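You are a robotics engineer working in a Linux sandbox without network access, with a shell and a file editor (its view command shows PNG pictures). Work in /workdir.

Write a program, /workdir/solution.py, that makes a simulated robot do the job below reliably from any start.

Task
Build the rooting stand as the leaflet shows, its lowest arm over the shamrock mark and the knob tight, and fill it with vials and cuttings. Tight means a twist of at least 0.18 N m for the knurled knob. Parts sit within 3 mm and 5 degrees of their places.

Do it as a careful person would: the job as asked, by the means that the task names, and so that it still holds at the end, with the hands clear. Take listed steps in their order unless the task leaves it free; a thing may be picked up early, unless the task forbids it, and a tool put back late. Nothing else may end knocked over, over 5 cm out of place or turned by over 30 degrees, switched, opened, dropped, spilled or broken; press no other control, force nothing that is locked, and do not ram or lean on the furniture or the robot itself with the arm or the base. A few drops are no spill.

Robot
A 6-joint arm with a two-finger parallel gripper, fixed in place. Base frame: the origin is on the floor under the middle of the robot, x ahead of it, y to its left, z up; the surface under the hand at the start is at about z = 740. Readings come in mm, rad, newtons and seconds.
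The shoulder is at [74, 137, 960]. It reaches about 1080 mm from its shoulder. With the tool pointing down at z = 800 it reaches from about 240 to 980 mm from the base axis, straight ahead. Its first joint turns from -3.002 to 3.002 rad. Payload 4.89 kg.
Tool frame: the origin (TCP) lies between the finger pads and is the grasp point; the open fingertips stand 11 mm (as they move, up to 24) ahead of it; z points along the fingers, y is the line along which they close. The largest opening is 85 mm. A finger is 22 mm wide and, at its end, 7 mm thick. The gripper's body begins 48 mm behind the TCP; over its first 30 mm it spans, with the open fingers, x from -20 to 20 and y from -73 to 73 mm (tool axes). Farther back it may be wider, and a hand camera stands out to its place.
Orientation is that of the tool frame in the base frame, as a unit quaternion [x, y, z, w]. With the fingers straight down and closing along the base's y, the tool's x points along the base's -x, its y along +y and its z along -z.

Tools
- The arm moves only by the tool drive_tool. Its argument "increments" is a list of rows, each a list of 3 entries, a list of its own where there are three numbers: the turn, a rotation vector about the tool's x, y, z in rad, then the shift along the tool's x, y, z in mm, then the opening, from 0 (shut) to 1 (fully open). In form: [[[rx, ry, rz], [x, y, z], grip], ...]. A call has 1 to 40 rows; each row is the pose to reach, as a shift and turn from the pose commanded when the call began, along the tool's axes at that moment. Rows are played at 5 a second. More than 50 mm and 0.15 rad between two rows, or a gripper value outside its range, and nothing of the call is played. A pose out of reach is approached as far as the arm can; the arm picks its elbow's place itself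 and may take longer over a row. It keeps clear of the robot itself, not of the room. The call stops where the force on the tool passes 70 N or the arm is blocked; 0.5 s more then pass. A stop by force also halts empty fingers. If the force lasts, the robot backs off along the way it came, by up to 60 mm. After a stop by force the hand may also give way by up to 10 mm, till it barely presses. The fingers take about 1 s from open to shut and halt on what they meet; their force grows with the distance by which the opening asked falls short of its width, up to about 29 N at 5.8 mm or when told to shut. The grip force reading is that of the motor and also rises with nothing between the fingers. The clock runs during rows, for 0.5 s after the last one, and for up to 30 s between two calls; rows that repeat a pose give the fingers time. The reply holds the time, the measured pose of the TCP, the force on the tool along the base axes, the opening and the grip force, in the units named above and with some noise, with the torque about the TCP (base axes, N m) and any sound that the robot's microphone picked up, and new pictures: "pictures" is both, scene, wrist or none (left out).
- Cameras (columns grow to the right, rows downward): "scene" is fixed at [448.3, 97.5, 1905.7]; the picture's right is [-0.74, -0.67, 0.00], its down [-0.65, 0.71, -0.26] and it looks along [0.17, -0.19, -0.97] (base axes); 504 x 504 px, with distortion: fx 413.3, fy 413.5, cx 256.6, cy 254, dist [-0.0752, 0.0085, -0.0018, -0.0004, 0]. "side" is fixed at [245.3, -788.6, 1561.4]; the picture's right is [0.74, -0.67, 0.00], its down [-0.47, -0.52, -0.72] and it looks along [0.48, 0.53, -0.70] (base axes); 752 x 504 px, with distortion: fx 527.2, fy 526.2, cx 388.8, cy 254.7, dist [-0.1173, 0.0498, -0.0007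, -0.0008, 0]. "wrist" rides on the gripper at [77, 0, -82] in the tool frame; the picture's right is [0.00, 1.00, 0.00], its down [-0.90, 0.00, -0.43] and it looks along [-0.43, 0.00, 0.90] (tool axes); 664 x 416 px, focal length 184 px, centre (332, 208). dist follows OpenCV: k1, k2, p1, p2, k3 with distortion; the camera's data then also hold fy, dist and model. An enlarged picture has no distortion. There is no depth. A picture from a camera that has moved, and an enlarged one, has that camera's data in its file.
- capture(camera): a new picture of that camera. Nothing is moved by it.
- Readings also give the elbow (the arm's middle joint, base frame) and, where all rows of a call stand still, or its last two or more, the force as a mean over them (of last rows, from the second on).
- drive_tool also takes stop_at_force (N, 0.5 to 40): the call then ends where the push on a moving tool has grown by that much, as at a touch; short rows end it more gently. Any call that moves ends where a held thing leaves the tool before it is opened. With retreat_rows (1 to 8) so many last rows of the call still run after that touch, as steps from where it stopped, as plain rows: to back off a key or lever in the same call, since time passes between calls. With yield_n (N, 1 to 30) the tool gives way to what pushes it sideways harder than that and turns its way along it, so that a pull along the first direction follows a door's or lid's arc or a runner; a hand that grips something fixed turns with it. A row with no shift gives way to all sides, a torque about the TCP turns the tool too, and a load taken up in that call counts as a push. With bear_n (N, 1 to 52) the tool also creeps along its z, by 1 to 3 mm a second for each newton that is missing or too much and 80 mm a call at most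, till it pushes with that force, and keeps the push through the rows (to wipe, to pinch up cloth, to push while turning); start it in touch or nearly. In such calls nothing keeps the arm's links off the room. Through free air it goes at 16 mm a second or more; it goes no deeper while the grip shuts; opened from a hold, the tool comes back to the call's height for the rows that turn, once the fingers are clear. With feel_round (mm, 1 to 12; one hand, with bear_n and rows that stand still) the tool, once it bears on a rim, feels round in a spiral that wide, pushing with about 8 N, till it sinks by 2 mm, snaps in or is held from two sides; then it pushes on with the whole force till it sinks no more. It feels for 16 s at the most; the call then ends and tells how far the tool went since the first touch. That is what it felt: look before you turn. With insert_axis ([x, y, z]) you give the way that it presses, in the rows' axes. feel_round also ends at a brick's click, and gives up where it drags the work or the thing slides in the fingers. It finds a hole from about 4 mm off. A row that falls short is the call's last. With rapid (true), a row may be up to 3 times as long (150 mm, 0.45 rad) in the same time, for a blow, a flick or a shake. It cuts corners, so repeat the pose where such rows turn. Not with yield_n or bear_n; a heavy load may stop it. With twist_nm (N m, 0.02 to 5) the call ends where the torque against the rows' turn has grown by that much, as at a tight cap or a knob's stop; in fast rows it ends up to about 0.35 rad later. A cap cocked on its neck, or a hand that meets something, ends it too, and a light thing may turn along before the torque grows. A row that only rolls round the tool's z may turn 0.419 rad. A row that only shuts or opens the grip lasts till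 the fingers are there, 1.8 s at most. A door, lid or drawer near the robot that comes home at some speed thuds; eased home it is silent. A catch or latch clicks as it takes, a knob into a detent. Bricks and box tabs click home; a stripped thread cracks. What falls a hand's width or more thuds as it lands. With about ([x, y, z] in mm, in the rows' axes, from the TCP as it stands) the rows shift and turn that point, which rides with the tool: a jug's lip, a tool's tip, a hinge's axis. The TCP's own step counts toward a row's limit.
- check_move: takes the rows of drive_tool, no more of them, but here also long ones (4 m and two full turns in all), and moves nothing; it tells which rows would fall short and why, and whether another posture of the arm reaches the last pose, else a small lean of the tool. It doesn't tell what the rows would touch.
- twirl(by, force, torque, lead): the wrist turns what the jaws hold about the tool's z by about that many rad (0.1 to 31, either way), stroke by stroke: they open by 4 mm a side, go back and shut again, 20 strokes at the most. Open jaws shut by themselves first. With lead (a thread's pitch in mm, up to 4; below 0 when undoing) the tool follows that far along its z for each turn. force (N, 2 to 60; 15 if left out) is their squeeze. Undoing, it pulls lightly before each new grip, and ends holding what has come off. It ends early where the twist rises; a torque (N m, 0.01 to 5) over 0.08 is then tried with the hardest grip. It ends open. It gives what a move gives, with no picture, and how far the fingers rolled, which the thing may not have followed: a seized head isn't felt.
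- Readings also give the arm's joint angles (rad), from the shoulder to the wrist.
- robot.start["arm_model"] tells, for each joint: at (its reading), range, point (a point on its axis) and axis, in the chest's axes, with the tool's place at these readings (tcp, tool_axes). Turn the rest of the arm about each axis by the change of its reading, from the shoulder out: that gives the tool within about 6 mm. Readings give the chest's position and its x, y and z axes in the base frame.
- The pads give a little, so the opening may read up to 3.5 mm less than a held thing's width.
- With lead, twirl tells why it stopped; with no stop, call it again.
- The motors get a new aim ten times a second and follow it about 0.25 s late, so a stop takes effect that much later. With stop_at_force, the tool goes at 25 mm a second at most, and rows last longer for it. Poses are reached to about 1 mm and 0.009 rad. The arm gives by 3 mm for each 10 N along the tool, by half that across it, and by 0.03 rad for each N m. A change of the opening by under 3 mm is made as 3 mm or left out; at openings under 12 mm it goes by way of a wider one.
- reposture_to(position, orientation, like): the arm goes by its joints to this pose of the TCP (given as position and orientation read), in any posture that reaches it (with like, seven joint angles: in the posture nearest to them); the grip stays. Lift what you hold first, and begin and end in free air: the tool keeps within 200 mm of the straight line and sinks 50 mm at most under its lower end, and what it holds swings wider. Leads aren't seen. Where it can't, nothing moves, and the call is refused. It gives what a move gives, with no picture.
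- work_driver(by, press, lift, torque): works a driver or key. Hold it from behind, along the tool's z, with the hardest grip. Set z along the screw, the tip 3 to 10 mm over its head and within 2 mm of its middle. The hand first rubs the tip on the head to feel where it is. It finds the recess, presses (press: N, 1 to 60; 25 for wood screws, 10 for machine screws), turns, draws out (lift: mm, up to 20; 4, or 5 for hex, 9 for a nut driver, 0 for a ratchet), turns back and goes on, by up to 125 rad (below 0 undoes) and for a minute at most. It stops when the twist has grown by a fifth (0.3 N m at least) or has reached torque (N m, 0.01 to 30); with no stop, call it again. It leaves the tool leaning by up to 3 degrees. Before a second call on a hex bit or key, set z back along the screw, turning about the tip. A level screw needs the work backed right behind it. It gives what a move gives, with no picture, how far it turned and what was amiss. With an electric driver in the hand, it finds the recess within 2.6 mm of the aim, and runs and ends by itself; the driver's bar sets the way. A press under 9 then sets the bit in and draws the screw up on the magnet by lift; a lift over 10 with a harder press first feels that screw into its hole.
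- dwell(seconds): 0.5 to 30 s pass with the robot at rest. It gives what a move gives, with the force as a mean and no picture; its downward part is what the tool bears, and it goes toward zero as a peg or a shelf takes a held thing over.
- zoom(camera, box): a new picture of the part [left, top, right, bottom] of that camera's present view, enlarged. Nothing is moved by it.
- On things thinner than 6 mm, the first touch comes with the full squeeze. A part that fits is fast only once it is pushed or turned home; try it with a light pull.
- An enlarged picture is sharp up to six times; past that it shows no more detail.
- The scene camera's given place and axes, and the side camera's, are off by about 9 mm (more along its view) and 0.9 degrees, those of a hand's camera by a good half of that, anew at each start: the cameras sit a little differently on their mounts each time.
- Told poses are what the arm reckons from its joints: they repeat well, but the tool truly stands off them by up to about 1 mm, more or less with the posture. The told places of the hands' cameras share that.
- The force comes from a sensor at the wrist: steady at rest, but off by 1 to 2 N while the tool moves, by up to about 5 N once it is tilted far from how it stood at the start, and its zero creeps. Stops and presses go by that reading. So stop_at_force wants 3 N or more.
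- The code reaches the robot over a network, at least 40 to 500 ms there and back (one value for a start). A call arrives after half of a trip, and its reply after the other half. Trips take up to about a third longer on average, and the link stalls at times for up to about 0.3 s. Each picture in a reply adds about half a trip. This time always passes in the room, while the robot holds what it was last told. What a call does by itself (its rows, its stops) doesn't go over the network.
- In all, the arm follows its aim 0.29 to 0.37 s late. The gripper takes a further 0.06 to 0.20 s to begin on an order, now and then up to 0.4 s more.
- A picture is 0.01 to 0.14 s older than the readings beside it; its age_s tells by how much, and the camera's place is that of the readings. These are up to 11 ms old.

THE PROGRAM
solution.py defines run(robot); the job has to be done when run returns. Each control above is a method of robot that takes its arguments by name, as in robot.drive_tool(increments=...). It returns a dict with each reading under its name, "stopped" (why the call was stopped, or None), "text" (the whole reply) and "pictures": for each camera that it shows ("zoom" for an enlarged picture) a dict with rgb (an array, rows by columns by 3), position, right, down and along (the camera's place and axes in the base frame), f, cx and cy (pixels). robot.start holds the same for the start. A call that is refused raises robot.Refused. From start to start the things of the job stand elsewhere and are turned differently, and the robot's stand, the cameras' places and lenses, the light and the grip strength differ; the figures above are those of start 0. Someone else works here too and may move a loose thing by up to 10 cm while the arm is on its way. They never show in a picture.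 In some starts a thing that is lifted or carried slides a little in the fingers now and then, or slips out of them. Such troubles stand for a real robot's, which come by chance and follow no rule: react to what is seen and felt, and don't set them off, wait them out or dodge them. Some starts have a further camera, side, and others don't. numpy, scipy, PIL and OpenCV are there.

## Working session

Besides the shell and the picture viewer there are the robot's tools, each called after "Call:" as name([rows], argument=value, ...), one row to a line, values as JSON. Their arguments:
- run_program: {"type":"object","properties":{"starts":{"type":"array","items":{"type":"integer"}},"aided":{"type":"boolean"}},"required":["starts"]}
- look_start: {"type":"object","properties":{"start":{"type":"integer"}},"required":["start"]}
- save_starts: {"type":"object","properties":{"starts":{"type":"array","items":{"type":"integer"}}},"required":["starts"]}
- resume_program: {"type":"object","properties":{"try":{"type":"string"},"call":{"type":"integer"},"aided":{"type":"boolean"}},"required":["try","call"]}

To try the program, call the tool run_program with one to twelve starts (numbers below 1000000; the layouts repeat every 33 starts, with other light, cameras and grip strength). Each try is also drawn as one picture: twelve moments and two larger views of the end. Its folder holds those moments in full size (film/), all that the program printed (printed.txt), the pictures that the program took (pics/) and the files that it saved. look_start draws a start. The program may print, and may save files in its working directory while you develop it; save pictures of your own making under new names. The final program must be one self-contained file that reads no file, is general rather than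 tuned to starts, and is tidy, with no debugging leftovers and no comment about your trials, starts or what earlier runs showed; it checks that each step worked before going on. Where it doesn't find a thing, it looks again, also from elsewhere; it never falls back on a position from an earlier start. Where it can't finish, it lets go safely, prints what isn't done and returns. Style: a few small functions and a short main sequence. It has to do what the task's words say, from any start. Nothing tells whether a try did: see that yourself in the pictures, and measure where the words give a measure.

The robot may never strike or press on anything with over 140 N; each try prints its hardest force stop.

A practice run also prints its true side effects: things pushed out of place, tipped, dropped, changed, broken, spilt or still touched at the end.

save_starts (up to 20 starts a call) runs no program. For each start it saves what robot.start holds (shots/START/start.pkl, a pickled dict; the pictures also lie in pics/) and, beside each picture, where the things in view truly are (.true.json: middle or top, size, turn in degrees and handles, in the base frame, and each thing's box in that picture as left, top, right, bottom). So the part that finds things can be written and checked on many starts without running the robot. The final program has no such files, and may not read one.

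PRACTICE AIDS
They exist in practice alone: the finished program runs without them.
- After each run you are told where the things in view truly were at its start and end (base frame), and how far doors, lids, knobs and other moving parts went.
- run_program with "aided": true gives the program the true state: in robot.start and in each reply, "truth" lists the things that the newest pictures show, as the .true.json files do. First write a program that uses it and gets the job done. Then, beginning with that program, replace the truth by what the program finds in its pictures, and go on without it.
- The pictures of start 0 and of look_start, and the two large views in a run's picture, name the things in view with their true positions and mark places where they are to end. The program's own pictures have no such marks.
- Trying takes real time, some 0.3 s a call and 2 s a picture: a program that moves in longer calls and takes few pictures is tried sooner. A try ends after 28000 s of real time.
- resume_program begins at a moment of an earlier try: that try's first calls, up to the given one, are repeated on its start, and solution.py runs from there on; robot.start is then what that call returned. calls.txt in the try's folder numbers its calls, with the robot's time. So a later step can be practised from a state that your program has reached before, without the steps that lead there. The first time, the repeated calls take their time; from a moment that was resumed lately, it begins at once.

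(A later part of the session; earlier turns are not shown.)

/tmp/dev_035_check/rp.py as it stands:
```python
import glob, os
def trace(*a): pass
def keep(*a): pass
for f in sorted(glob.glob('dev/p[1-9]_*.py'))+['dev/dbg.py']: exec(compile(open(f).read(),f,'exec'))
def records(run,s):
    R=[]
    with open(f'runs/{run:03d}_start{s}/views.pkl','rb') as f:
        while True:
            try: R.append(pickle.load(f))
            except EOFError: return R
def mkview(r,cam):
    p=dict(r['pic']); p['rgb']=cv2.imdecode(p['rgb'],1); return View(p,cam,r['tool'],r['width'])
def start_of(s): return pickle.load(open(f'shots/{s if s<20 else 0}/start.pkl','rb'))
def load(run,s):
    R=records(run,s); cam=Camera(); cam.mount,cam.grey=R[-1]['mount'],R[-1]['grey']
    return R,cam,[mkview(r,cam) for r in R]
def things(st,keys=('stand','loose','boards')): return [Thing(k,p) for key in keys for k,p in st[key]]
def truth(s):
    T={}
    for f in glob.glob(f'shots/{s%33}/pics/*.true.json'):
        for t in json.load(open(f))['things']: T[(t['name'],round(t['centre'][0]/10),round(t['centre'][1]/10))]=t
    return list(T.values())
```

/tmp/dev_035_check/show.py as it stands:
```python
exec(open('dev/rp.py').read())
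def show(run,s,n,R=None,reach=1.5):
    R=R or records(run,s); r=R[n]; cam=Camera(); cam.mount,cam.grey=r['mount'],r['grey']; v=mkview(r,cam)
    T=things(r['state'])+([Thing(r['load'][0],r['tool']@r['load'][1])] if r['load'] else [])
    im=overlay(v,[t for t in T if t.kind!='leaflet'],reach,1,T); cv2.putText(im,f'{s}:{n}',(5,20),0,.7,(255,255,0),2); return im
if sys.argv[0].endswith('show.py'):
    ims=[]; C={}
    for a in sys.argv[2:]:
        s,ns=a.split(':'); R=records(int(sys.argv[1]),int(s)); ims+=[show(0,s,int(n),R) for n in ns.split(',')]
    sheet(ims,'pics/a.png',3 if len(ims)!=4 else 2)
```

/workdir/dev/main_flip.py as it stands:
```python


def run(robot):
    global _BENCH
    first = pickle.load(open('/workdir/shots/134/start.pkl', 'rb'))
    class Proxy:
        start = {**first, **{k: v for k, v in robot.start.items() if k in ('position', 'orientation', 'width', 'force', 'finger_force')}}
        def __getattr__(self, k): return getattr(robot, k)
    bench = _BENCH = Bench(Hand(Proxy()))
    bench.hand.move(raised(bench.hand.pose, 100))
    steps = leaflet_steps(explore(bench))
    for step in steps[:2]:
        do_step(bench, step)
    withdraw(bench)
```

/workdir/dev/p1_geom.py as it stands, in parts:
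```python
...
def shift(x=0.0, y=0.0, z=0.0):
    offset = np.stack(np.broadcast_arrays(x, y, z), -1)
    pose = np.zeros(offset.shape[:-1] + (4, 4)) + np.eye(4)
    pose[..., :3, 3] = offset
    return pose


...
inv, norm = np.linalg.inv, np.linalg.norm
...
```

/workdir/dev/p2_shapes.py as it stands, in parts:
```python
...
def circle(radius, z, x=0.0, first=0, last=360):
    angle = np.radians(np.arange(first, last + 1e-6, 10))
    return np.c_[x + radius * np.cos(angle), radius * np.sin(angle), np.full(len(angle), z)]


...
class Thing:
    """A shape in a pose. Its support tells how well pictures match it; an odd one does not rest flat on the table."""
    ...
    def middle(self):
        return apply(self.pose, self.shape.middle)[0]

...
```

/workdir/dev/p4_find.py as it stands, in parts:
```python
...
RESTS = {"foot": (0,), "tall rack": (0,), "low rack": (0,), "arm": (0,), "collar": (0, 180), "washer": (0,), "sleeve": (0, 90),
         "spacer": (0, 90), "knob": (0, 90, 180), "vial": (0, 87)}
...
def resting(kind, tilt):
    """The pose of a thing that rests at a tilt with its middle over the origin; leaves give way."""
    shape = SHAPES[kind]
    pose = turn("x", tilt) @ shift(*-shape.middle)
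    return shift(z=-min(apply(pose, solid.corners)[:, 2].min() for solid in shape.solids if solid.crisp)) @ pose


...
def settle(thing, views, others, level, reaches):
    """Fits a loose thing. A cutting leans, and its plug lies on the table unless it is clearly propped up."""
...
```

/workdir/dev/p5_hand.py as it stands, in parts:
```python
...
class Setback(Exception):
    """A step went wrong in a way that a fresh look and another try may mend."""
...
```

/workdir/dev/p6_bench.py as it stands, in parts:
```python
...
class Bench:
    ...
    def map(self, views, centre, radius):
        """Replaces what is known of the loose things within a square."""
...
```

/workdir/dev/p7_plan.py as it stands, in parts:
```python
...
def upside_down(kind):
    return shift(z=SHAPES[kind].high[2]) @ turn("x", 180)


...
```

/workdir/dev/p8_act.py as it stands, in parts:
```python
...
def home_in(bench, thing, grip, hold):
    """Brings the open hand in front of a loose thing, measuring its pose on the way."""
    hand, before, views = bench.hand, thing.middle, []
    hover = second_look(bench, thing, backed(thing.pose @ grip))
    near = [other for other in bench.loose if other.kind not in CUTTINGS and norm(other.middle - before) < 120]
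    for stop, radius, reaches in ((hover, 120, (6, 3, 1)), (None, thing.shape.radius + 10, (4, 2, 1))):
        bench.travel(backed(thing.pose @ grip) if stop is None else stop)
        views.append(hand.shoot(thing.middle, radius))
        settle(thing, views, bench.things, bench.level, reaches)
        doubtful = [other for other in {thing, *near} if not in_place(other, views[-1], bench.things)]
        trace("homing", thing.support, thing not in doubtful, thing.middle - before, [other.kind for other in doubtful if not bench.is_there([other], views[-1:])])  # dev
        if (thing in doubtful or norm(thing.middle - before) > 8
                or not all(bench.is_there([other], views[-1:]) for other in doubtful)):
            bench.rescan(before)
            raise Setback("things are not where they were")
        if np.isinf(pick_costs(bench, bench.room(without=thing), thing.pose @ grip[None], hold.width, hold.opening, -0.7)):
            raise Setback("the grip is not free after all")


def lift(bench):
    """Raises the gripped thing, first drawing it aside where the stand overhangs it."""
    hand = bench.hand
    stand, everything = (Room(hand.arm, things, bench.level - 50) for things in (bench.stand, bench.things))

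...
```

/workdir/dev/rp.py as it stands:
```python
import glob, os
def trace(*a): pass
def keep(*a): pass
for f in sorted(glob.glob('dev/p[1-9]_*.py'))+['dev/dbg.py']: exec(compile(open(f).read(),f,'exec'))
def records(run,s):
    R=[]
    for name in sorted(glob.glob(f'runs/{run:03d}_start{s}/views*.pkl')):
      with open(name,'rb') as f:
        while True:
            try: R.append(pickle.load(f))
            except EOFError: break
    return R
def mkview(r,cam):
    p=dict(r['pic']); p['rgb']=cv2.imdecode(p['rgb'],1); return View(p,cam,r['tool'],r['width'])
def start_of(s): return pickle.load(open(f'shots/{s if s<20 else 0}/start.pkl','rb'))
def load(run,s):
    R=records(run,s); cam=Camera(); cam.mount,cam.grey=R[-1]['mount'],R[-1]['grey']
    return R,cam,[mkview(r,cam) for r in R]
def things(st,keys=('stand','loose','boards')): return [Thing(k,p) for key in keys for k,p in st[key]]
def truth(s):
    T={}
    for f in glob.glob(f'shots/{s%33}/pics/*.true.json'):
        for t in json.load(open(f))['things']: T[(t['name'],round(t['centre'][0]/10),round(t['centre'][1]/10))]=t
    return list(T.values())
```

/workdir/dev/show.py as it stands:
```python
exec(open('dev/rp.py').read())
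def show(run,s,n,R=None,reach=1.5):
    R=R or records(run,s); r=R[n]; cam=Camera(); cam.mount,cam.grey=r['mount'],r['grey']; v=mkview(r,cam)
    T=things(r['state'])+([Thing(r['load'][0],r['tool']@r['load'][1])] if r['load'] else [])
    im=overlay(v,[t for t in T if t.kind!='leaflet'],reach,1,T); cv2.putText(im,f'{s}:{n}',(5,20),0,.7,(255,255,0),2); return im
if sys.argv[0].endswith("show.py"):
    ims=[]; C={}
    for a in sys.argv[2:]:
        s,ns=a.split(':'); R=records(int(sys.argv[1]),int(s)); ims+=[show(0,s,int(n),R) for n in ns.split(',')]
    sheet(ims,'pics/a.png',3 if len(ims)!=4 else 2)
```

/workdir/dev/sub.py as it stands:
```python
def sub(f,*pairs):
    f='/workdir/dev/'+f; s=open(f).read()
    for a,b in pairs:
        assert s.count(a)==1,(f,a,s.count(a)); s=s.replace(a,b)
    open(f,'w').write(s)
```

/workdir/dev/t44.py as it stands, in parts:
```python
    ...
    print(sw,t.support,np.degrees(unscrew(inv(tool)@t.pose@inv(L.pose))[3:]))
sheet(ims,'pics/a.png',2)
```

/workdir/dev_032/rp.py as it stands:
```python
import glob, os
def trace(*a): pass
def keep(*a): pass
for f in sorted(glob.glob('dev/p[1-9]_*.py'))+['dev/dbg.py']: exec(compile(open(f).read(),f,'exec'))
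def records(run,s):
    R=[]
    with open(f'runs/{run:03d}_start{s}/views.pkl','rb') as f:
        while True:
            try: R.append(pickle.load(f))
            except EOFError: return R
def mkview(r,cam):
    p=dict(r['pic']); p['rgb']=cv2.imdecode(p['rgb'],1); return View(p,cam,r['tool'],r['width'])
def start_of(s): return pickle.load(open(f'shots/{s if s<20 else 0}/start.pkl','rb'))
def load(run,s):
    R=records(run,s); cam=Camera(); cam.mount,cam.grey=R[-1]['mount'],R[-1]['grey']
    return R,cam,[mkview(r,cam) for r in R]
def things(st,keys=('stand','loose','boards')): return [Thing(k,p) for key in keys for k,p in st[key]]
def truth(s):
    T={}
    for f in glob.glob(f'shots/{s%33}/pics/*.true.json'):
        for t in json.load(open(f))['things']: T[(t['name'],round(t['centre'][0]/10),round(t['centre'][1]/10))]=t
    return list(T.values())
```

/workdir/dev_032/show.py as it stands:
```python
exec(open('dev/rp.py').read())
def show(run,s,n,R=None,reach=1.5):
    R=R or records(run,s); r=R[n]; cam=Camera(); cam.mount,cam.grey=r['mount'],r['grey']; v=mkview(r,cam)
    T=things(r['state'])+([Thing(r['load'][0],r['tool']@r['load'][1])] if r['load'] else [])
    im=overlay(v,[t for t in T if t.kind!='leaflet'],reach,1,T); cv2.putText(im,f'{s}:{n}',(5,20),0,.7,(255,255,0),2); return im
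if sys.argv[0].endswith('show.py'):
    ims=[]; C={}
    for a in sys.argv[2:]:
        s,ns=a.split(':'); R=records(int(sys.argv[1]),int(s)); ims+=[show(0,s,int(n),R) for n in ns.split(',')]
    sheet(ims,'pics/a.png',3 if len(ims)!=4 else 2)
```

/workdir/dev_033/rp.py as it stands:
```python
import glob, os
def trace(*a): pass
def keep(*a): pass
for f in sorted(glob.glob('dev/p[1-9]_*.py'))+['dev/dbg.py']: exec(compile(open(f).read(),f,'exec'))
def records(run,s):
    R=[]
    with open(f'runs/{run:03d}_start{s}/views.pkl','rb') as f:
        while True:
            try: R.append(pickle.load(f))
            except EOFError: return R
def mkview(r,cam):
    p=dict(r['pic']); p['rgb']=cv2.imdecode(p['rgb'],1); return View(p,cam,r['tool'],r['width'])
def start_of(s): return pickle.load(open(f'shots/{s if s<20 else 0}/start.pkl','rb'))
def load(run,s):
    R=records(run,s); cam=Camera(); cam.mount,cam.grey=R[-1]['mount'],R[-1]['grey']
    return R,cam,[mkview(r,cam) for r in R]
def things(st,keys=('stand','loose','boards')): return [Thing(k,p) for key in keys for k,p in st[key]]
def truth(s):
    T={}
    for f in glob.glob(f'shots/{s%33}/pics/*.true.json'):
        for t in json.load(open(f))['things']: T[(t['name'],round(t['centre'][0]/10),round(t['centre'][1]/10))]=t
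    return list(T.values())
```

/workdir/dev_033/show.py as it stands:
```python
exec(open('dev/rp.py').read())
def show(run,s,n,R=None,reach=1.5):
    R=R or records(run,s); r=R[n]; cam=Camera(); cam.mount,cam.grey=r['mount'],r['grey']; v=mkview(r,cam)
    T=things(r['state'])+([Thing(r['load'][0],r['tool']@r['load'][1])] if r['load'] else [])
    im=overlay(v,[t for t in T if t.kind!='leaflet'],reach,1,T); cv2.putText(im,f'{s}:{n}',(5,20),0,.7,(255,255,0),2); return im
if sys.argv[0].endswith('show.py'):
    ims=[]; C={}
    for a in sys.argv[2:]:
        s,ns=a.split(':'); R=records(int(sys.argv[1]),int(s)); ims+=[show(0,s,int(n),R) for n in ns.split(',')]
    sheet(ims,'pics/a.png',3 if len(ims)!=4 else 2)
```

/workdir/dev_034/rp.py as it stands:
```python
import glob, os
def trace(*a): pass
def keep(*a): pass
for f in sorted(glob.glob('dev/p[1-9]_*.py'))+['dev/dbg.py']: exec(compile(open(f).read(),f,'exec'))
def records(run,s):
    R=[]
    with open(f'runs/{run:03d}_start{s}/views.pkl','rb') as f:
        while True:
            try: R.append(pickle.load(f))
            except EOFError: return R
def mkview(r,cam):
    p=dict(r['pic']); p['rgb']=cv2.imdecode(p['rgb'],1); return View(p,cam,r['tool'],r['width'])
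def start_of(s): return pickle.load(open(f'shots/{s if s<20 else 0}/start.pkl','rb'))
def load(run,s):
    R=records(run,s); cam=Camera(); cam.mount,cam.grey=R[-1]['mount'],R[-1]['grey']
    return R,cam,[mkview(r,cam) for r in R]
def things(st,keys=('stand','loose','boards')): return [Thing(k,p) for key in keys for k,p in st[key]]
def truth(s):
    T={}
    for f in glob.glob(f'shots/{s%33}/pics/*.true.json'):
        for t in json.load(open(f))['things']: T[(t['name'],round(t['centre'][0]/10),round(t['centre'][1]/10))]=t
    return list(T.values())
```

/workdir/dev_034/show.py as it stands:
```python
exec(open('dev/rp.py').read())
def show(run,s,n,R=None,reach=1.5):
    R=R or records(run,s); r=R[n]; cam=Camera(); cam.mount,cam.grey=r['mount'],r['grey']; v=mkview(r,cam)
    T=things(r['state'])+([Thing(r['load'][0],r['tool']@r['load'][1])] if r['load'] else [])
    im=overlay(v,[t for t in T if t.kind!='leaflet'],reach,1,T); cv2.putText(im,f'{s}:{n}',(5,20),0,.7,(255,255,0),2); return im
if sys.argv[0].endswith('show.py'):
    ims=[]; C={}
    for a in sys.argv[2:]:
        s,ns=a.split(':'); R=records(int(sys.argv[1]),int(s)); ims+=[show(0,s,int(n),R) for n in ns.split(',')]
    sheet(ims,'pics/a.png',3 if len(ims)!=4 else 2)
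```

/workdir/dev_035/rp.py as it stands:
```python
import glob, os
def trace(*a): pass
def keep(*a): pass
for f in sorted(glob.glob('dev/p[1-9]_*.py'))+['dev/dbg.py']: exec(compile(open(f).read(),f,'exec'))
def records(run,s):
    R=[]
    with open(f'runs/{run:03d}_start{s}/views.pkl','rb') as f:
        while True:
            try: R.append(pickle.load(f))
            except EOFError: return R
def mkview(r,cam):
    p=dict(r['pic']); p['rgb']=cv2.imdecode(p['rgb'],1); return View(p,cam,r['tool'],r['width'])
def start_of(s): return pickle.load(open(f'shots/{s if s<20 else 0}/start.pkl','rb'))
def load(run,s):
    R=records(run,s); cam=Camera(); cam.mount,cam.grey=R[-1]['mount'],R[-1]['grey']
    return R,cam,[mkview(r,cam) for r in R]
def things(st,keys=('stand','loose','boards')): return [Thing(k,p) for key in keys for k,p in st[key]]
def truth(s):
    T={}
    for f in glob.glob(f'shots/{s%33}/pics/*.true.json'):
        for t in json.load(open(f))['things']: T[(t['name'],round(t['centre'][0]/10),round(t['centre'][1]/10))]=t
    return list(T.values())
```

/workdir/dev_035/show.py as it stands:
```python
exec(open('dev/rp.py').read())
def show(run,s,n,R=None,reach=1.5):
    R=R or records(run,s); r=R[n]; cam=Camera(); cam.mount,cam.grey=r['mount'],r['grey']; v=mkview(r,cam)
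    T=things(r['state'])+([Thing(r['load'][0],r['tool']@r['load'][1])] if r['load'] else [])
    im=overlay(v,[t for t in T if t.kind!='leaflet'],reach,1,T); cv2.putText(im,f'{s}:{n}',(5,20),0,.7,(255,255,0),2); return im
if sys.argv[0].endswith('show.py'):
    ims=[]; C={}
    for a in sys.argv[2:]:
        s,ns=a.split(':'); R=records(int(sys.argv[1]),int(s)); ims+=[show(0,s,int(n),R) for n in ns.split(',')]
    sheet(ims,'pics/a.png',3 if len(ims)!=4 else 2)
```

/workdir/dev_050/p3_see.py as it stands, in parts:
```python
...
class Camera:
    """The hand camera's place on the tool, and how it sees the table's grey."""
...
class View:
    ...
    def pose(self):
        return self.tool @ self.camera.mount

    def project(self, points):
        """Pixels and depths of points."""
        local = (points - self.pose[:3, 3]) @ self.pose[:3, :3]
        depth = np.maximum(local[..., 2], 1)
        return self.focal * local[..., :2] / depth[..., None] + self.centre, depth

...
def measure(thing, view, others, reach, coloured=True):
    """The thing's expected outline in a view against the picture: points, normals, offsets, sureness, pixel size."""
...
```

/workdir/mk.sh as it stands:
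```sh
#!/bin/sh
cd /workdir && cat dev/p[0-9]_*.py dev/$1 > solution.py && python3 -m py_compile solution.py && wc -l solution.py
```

```bash
cd /workdir && cat > dev/t60.py <<'E'
exec(open('dev/rp.py').read())
import re
from multiprocessing import Pool
def job(d):
    run,s=int(d[5:8]),int(d.split('start')[1]); out=[]
    try: R=records(run,s)
    except Exception: return []
    L=open(d+'/trace.txt').read().split('\n')
    for i,l in enumerate(L):
        m=re.search(r'choice (collar|knob) (\[.*?\])',l)
        if not m: continue
        ns=[int(x.split()[-1]) for x in L[i:i+14] if ' view ' in x][:2]
        if len(ns)<2 or ns[1]>=len(R) or sum('homing' in x for x in L[i:i+14])<2: continue
        r=R[ns[0]]; cam=Camera(); cam.mount,cam.grey=r['mount'],r['grey']; V=[mkview(R[n],cam) for n in ns]
        T=things(r['state']); t=min((t for t in T if t.kind==m[1]),key=lambda t:norm(t.middle-eval(m[2]))); O=[o for o in T if o is not t]
        if abs(t.pose[2,2])<.9: continue
        res=[]
        for k in (1,2):
          for tilt in (0,180):
            g=Thing(t.kind,shift(*t.middle[:2],r['state']['level'])@resting(t.kind,tilt))
            settle(g,V[:k],O,r['state']['level'],(6,3,1)); res.append(g.support)
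        out.append('%s %s %d | one %.2f %.2f | two %.2f %.2f  d %.2f'%(m[1],d[5:],t.pose[2,2]>0,*res,res[3]-res[2]))
    return out
with Pool(4) as p:
    O=sorted(sum(p.map(job,sorted(glob.glob('runs/05[013]_start*')+glob.glob('runs/06[02]_start*'))),[]),key=lambda l:(l.split()[0],-float(l.split()[-1])))
for k in ('collar','knob'):
    L=[l for l in O if l.startswith(k)]; print(len(L)); print('\n'.join(L[:9]+L[-2:]))
E
nproc; OMP_NUM_THREADS=1 python3 dev/t60.py; cat dev/p3_see.py | sed -n 95,231p
```

```text
2
59
collar 062_start134 1 | one 0.58 0.77 | two 0.54 0.70  d 0.16
collar 050_start72 1 | one 0.82 0.68 | two 0.64 0.62  d -0.01
collar 060_start133 1 | one 0.64 0.75 | two 0.61 0.56  d -0.05
collar 050_start36 1 | one 0.69 0.73 | two 0.65 0.59  d -0.06
collar 060_start137 1 | one 0.72 0.69 | two 0.80 0.73  d -0.06
collar 050_start36 1 | one 0.69 0.72 | two 0.64 0.56  d -0.08
collar 051_start74 1 | one 0.71 0.70 | two 0.63 0.55  d -0.08
collar 060_start135 1 | one 0.73 0.77 | two 0.65 0.58  d -0.08
collar 060_start140 1 | one 0.70 0.71 | two 0.62 0.54  d -0.08
collar 050_start52 1 | one 0.72 0.73 | two 0.72 0.36  d -0.36
collar 053_start118 1 | one 0.78 0.73 | two 0.74 0.33  d -0.40
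50
knob 051_start110 1 | one 0.85 0.80 | two 0.71 0.53  d -0.18
knob 053_start106 1 | one 0.86 0.68 | two 0.62 0.44  d -0.18
knob 051_start74 1 | one 0.89 0.80 | two 0.63 0.44  d -0.19
knob 060_start141 1 | one 0.57 0.41 | two 0.62 0.40  d -0.22
knob 050_start75 1 | one 0.69 0.61 | two 0.60 0.36  d -0.23
knob 060_start106 1 | one 0.87 0.75 | two 0.67 0.42  d -0.25
knob 050_start35 1 | one 0.79 0.66 | two 0.67 0.41  d -0.27
knob 050_start67 1 | one 0.79 0.68 | two 0.64 0.37  d -0.27
knob 060_start117 1 | one 0.84 0.75 | two 0.64 0.36  d -0.27
knob 053_start118 1 | one 0.99 0.85 | two 0.84 0.28  d -0.57
knob 053_start116 1 | one 0.98 0.84 | two 0.88 0.28  d -0.61
            rays = solid.corners - eye
            flat = rays @ across.T / np.maximum(rays @ towards, 1)[:, None] * 1e5
            hull = cv2.convexHull(flat.astype(np.float32), returnPoints=False)[:, 0]
            pieces.append((solid.corners[np.r_[hull, hull[0]]], solid, None))
    for near, far in shape.holes:
        pieces += [(near, shape.solids[0], far), (far, shape.solids[0], near)]
    for loop, solid, other in pieces:
        points, heading = along(loop, 2.0)
        normals = np.cross(heading, points - eye)
        normals /= np.maximum(norm(normals, axis=1, keepdims=True), 1e-6)
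        outward = np.sign(((points - loop.mean(0)) * normals).sum(1, keepdims=True))
        normals *= outward if other is None else -outward
        keep = abs((heading * (points - eye)).sum(1)) < 0.97 * norm(points - eye, axis=1)
        if solid.colour == "marble":
            keep &= points[:, 2] > 22
        if other is not None:
            through = eye + (points - eye) * (other[0, 2] - eye[2]) / (points[:, 2:] - eye[2])
            keep &= np.array([cv2.pointPolygonTest(other[:, :2].astype(np.float32), p, True) > -0.05
                              for p in through[:, :2]])
        for piece in shape.solids:
            if piece is not solid:
                alike = piece.colour == solid.colour
                keep &= piece.crossing(eye, points, 0.5 if alike else -0.1) > (1e6 if alike else 1)
        yield points[keep], normals[keep], solid


def unhidden(view, points, others):
    """Which points no other thing hides."""
    eye, clear = view.pose[:3, 3], view.shows(points)
    for other in others:
        rays, towards = points[clear] - eye, other.middle - eye
        near = clear.copy()
        near[clear] = (rays @ towards) ** 2 > (towards @ towards - other.shape.radius ** 2) * (rays ** 2).sum(1)
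        if near.any():
            local = apply(inv(other.pose), np.vstack([eye, points[near]]))
            clear[near] = np.min([solid.crossing(local[0], local[1:], 0.7) for solid in other.shape.solids], 0) > 1
    return clear


def find_edges(view, points, normals, colour, reach):
    """How far out along the normals a colour (any, for None) ends, how sure that is, and a pixel's size."""
    pixel = view.project(points)[1] / view.focal
    step = np.maximum(reach / 9, 0.8 * pixel)
    offsets = np.arange(-13, 14) * step[:, None]
    rgb = view.sample(points[:, None] + offsets[..., None] * normals[:, None])
    slope = norm(rgb[:, 4:-2] - rgb[:, 2:-4], axis=-1)
    gate = np.ones_like(slope)
    if colour:
        like = view.likeness(rgb, colour)
        inside, outside = np.maximum(like[:, :-6], like[:, 1:-5]), np.minimum(like[:, 6:], like[:, 5:-1])
        gate = inside * (1 - (0.85 if colour in ("wood", *WHITES) else 1) * outside)
    window = np.exp(-0.5 * (offsets[:, 3:-3] / np.maximum(reach, 2.5 * pixel)[:, None]) ** 2)
    rows, best = np.arange(len(points)), (np.sqrt(slope) * gate * window)[:, 1:-1].argmax(1) + 1
    before, at, after = (slope[rows, best + k] for k in (-1, 0, 1))
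    fraction = np.clip(0.5 * (after - before) / np.maximum(2 * at - before - after, 1e-3), -0.7, 0.7)
    return (best - 10 + fraction) * step, ramp(gate[rows, best], 0.25, 0.5) * ramp(at, 5, 6), pixel


def measure(thing, view, others, reach, coloured=True):
    """The thing's expected outline in a view against the picture: points, normals, offsets, sureness, pixel size."""
    found = [np.zeros((0, 9))]
    if view.project(thing.middle)[1] > 20:
        for points, normals, solid in contours(thing.shape, apply(inv(thing.pose), view.pose[:3, 3])[0]):
            points, normals = apply(thing.pose, points), normals @ thing.pose[:3, :3].T
            seen = unhidden(view, points, others)
            if seen.any():
                edges = find_edges(view, points[seen], normals[seen], solid.colour if coloured else None, reach)
                found.append(np.column_stack([points[seen], normals[seen], *edges]))
    found = np.vstack(found)
    return found[:, :3], found[:, 3:6], *found[:, 6:].T


def leverage(frame, points, normals):
    """How far small shifts and turns about a frame's axes move points along their normals."""
    normals = normals @ frame[:3, :3]
    return np.c_[normals, np.cross(apply(inv(frame), points), normals)]


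def solve(rows, offsets, sure, pixel, reach, slack, moved):
    """Robust least squares for the step that explains the offsets, held back by slack."""
    noise, step = 4 * np.hypot(0.5 * pixel, 0.1), np.zeros(len(slack))
    for scale in (0.7, 0.35, 0.2):
        misfit = (offsets - rows @ step) / np.maximum(scale * reach, 0.35 * noise)
        weighted = rows.T * sure / (1 + misfit ** 2) ** 2 / noise ** 2
        step = np.linalg.solve(weighted @ rows + np.diag(slack ** -2), weighted @ offsets - moved / slack ** 2)
    return step


def agreement(offsets, sure, pixel):
    return (sure * np.exp(-0.5 * (offsets / np.hypot(pixel, 0.5)) ** 2)).sum() / max(len(sure), 25)


def in_place(thing, view, others):
    """Whether a view shows a thing just where it is thought to be, by its colour or, in glare, by its outline."""
    others = [other for other in others if other is not thing]
    return (agreement(*measure(thing, view, others, 1.5)[2:]) > 0.3
            or agreement(*measure(thing, view, others, 4, coloured=False)[2:]) > 0.42)


def fit(thing, views, slack, others=(), reaches=(8, 4, 2, 1), riders=(), held=False):
    """Moves a thing, and what rides on it, until the outlines match the views; the match is its support.

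    slack tells how freely it may shift (mm) and turn (degrees) about its middle, along the base's axes.
    For a held thing these are the tool's axes, and its pose is the one in the last view.
    """
    slack, moved, group = np.r_[slack[:3], np.radians(slack[3:])], np.zeros(6), (thing, *riders)
    for reach in (*reaches, reaches[-1]):
        frame, found = shift(*thing.middle), []
        if held:
            frame[:3, :3] = views[-1].tool[:3, :3]
        for view, part in itertools.product(views, group):
            carry = view.tool @ inv(views[-1].tool) if held else np.eye(4)
            screens = [other for other in dict.fromkeys((*others, *group)) if other is not part]
            points, normals, *edges = measure(Thing(part.kind, carry @ part.pose), view, screens, reach)
            found.append(np.column_stack([leverage(carry @ frame, points, normals), *edges]))
        found = np.vstack(found)
        step = solve(found[:, :6], *found[:, 6:].T, reach, slack, moved)
        moved += step
        for part in group:
            part.pose = frame @ screw(step) @ inv(frame) @ part.pose
    thing.support = agreement(*found[:, 6:].T)
    return thing


def calibrate(camera, foot, views):
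    """Finds the camera's true place on the tool together with the foot's pose."""
    slack, moved = np.r_[[8] * 3, [0.02] * 3, 30, 30, 3, 1e-4, 1e-4, 0.5], np.zeros(12)
    for reach in (16, 12, 8, 5, 3, 2, 1, 1):
        found = []
        for view in views:
            points, normals, *edges = measure(foot, view, (), reach)
            found.append(np.column_stack([-leverage(view.pose, points, normals),
                                          leverage(foot.pose, points, normals), *edges]))
        found = np.vstack(found)
        step = solve(found[:, :12], *found[:, 12:].T, reach, slack, moved)
        camera.mount, foot.pose, moved = camera.mount @ screw(step[:6]), foot.pose @ screw(step[6:]), moved + step
    foot.support = agreement(*found[:, 12:].T)
```

```bash
cd /workdir && cat > dev/t61.py <<'E'
exec(open('dev/rp.py').read())
ims=[]
for run,s,ns in ((50,72,(20,21)),(60,133,(20,21)),(62,134,(20,21))):
    R=records(run,s); r=R[ns[0]]; cam=Camera(); cam.mount,cam.grey=r['mount'],r['grey']; V=[mkview(R[n],cam) for n in ns]
    T=things(r['state']); t=[t for t in T if t.kind=='collar'][0]; O=[o for o in T if o is not t]
    for tilt in (0,180):
        g=Thing(t.kind,shift(*t.middle[:2],r['state']['level'])@resting(t.kind,tilt)); settle(g,V,O,r['state']['level'],(6,3,1))
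        for v in V:
            c=v.project(g.middle[None])[0][0]; h=v.focal*32/v.project(g.middle[None])[1][0]
            M=np.array([[240/h,0,240-c[0]*240/h],[0,240/h,240-c[1]*240/h]]); im=cv2.warpAffine(v.rgb,M,(480,480),flags=cv2.INTER_CUBIC)[...,::-1].copy()
            p,n,off,sure,px=measure(g,v,O,1)
            for q,o,su,pp in zip(v.project(p)[0],off,sure,px):
                cv2.circle(im,tuple(int(x) for x in M@np.r_[q,1]),2,(0,255,0) if su*np.exp(-.5*(o/np.hypot(pp,.5))**2)>.5 else (0,0,255),-1)
            cv2.putText(im,f'{s} {tilt} {g.support:.2f}',(5,20),0,.7,(255,255,0),2); ims.append(im)
cv2.imwrite('pics/a.png',np.vstack([np.hstack(ims[i:i+4]) for i in range(0,12,4)]))
E
python3 dev/t61.py
```

```text
Traceback (most recent call last):
  File "/workdir/dev/t61.py", line 5, in <module>
    T=things(r['state']); t=[t for t in T if t.kind=='collar'][0]; O=[o for o in T if o is not t]
                            ~~~~~~~~~~~~~~~~~~~~~~~~~~~~~~~~~~^^^
IndexError: list index out of range
```

View /workdir/pics/a.png

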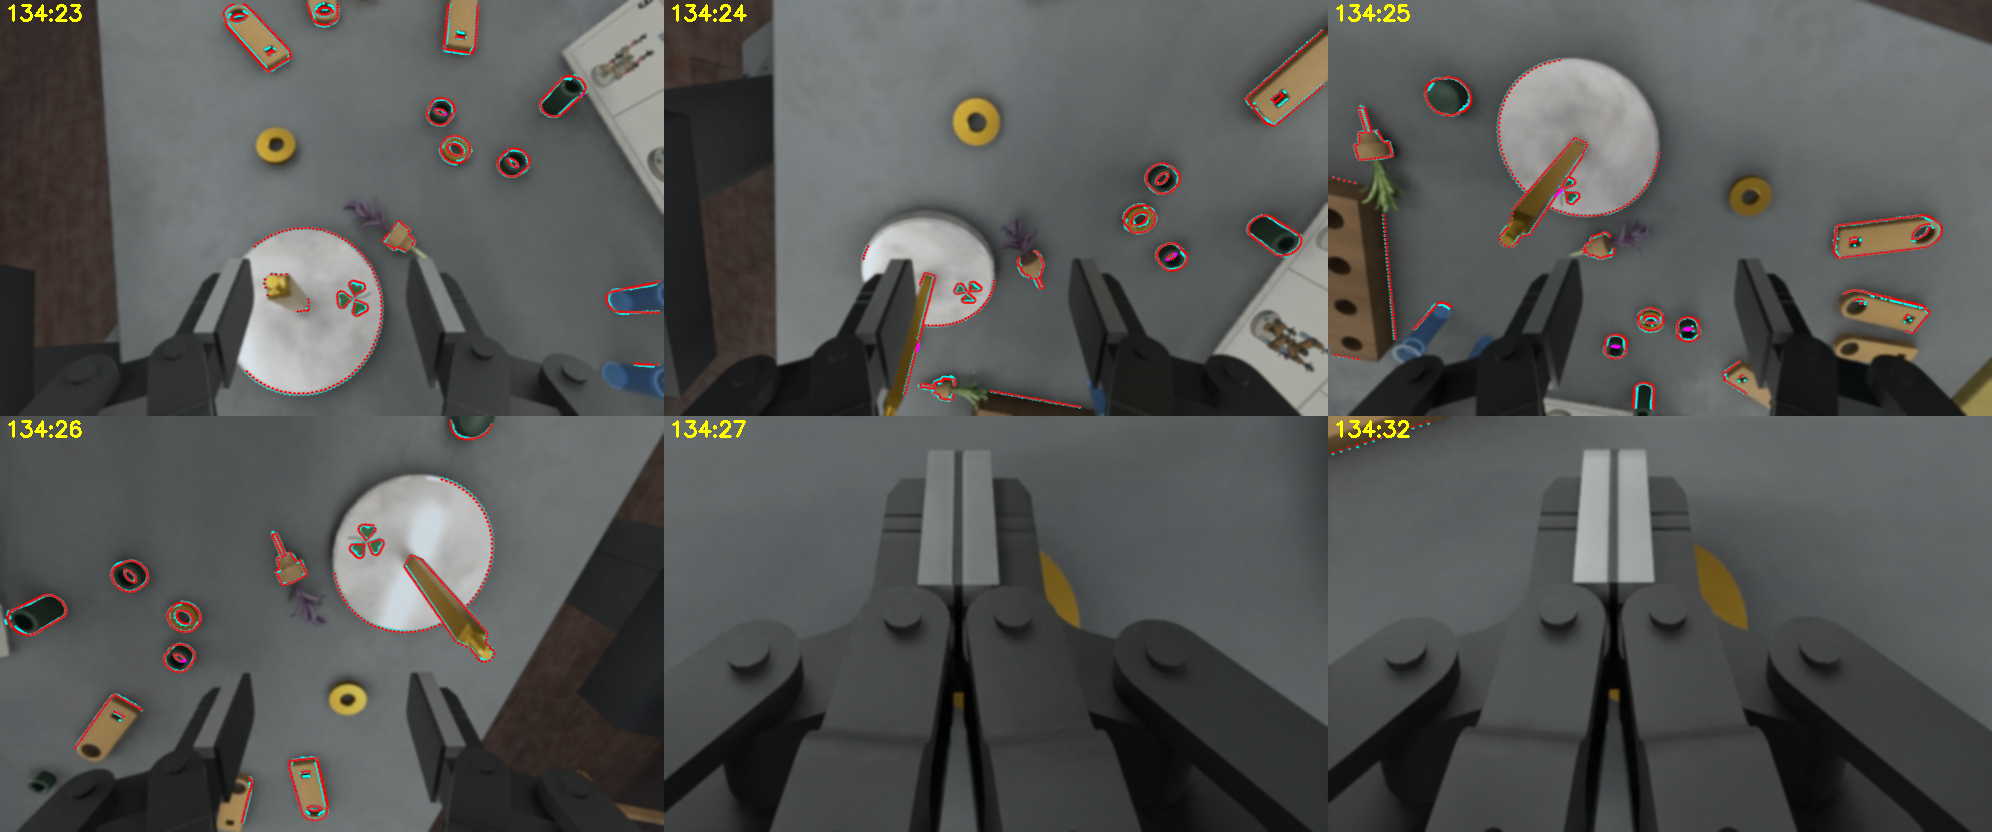

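```bash
cd /workdir && sed -i "s/    R=records(run,s); r=R\[ns\[0\]\]/    R=records(run,s); k=min(r['n'] for r in R if r['load']); ns=(k-2,k-1); r=R[ns[0]]/" dev/t61.py && python3 dev/t61.py
```

```text
(no output)
```

View /workdir/pics/a.png

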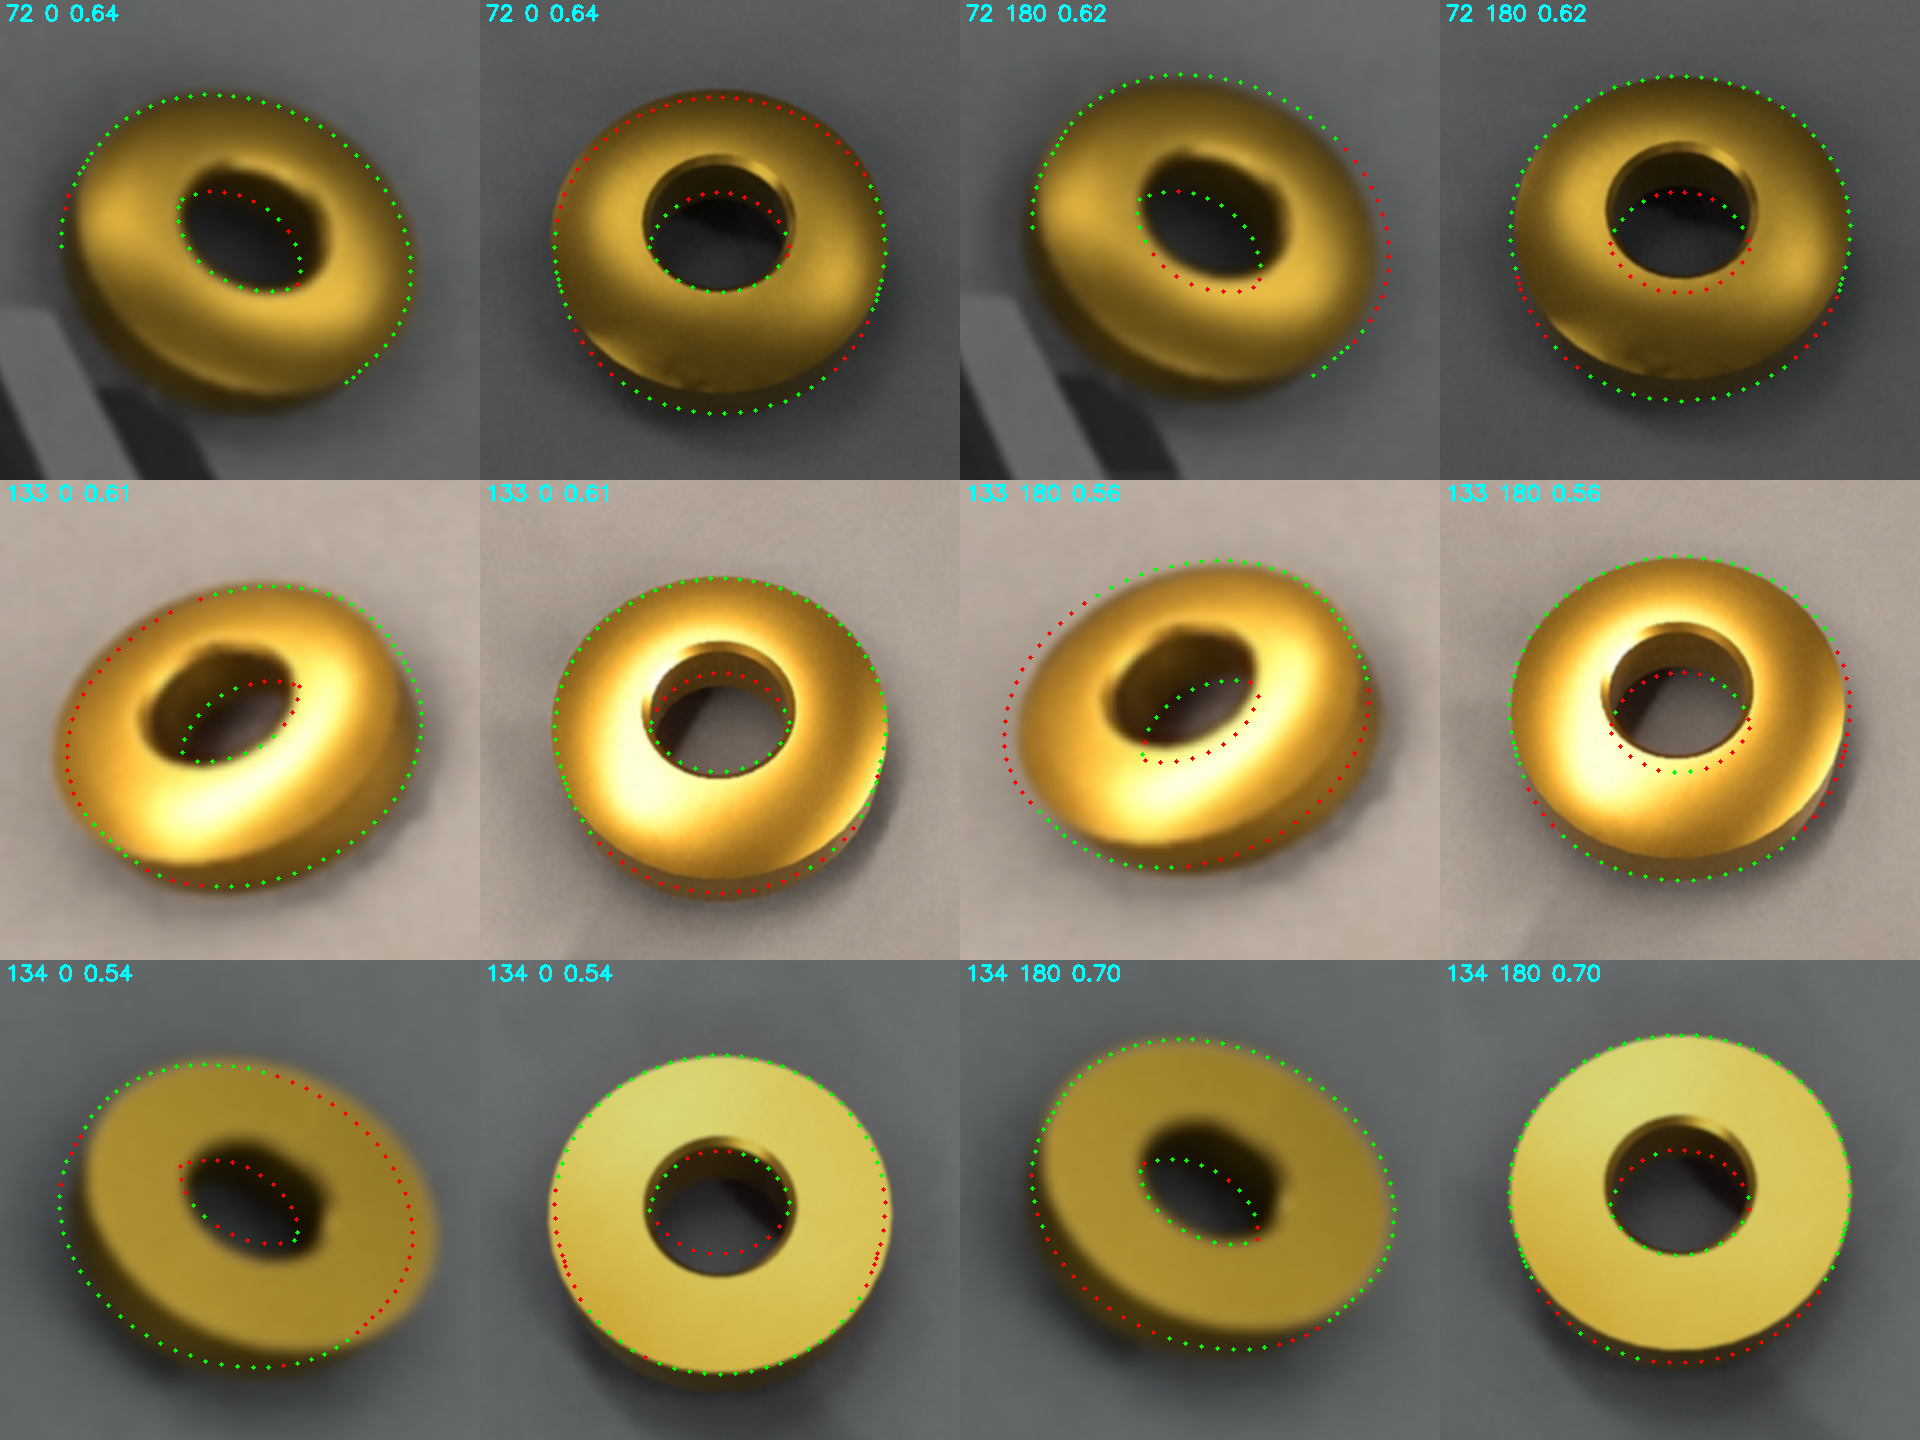

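```bash
cd /workdir && python3 - <<'E'
exec(open('dev/sub.py').read())
sub('p8_act.py',('''            raise Setback("the grip is not free after all")
''','''            raise Setback("the grip is not free after all")
    if 180 in RESTS.get(thing.kind, ()):
        rival = Thing(thing.kind, thing.pose @ upside_down(thing.kind), thing.odd)
        if settle(rival, views, set(bench.things) - {thing}, bench.level, (6, 3, 1)).support > thing.support + 0.06:
            thing.pose = rival.pose
            raise Setback("it lies the other way up")
'''))
E
./mk.sh main_flip.py
```

```text
1738 solution.py
```

Call:
resume_program(try="060_start134", call=54)

```text
start 134: the program ran to its end; ended at 436 s after 115 calls; force stops 0; side effects: none; picture: runs/063_start134/film.png
truly, at the start (base frame, mm): marble foot middle [428.0, 19.0, 838.0], turned 81.0 degrees; foot collar middle [459.0, 218.0, 746.0], turned 21.0 degrees; long sleeve middle [778.0, 168.0, 760.0], turned 93.0 degrees; oak arm middle [547.0, 422.0, 746.0], turned -91.0 degrees; spacer ring middle [694.0, 108.0, 748.0], turned 58.0 degrees; oak arm middle [612.0, 450.0, 746.0], turned -87.0 degrees; spacer ring middle [639.0, 193.0, 748.0], turned 4.0 degrees; oak arm middle [447.0, 370.0, 746.0], turned 113.0 degrees; spacer ring middle [808.0, 444.0, 748.0], turned -91.0 degrees; oak arm middle [723.0, 329.0, 746.0], turned 64.0 degrees; top washer middle [639.0, 143.0, 744.0], turned 178.0 degrees; blue vial middle [737.0, -438.0, 776.0], turned -9.0 degrees; spider plantlet middle [864.0, -446.0, 753.0], turned 113.0 degrees; blue vial middle [441.0, -396.0, 776.0], turned 66.0 degrees; purple cutting middle [533.0, 70.0, 753.0], turned 41.0 degrees; blue vial middle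 [734.0, -60.0, 776.0], turned 130.0 degrees
truly, at the end (base frame, mm): marble foot middle [428.0, 19.0, 838.0], turned 81.0 degrees; foot collar middle [428.0, 19.0, 772.0], turned 8.0 degrees; long sleeve middle [427.0, 19.0, 798.0], turned 125.0 degrees; oak arm middle [547.0, 422.0, 746.0], turned -91.0 degrees; spacer ring middle [694.0, 108.0, 748.0], turned 58.0 degrees; oak arm middle [612.0, 450.0, 746.0], turned -87.0 degrees; spacer ring middle [639.0, 193.0, 748.0], turned 4.0 degrees; oak arm middle [447.0, 370.0, 746.0], turned 113.0 degrees; spacer ring middle [808.0, 444.0, 748.0], turned -91.0 degrees; oak arm middle [723.0, 329.0, 746.0], turned 64.0 degrees; top washer middle [639.0, 143.0, 744.0], turned 178.0 degrees; blue vial middle [737.0, -438.0, 776.0], turned -9.0 degrees; spider plantlet middle [864.0, -446.0, 753.0], turned 113.0 degrees; blue vial middle [441.0, -396.0, 776.0], turned 66.0 degrees; purple cutting middle [533.0, 70.0, 753.0], turned 41.0 degrees; blue vial middle [734.0, -60.0, 776.0], turned 130.0 degrees
0 collar it lies the other way up
```

```bash
cd /workdir && sed -n '/STEP 0 collar 0/,/STEP 1/p' runs/063_start134/trace.txt | grep -v "  play" | cut -c1-200; python3 dev/show.py 63 134:23,24,27,29,30,33
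```

```text
  89 STEP 0 collar 0
  89 choice collar [440.0, 201.0, 747.0] cost 3.00 grip 2.46 place 0.24 tilt 54 at [-10.0, 0.0, 23.0]
 103 view 20
 103 homing 0.57 True [-1.56, -0.96, 0.0] []
 104 view 21
 104 homing 0.52 True [-2.28, -2.9, 0.09] []
 104 SETBACK it lies the other way up
 104 STEP 0 collar 1
 107 choice collar [440.0, 201.0, 747.0] cost 5.08 grip 1.46 place 0.00 tilt 144 at [7.0, -0.0, -15.0]
 111 view 22
 111 homing 0.81 True [-0.27, 0.64, 0.01] []
 113 view 23
 113 homing 0.70 True [-0.2, 0.78, -0.11] []
 120 view 24
 120 load 0.89 0.89 [1.99, 0.07, -1.34] [-0.04, -0.78, 0.03]
 128 put down collar [542.07, 186.71, 762.75] 48.25
 152 view 25
 154 view 26
 157 view 27
 159 view 28
 169 map [[foot [427.0, 19.0, 839.0] 0.88] [arm [723.0, 328.0, 747.0] 0.79] [arm [447.0, 370.0, 747.0] 0.78] [spacer [694.0, 108.0, 749.0] 0.89] [spacer [639.0, 193.0, 749.0] 0.90] [washer [639.0, 143
 169 STEP 0 collar 2
 170 choice collar [534.0, 182.0, 762.0] cost 3.70 grip 2.69 place 0.15 tilt 63 at [-14.0, 0.0, 21.0]
 176 view 29
 176 homing 0.91 True [-0.73, 0.43, -0.2] []
 176   route 14 0.00 19.28 [60.23, 19.28]
 180 view 30
 180 homing 0.74 True [-0.74, -0.89, 0.67] []
 188 view 31
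 188 load 0.63 0.63 [-0.06, 0.37, 0.06] [-0.06, -0.07, -0.11]
 194 view 32
 197 view 33
 197 stand 0.62 [0.98, 0.21, 0.03] -0.05
 197 load 0.68 0.68 [-0.05, 0.27, 0.21] [-0.03, -0.11, -0.08]
 210 slid [-0.02, -0.39, 1.04] [-0.1, 0.0, 0.5]
 213 view 34
 213 seated collar 1 0.65 [-0.07, 0.02, 1.37] [-0.3, 2.06, -0.19]
 213 STEP 1 sleeve 0
```

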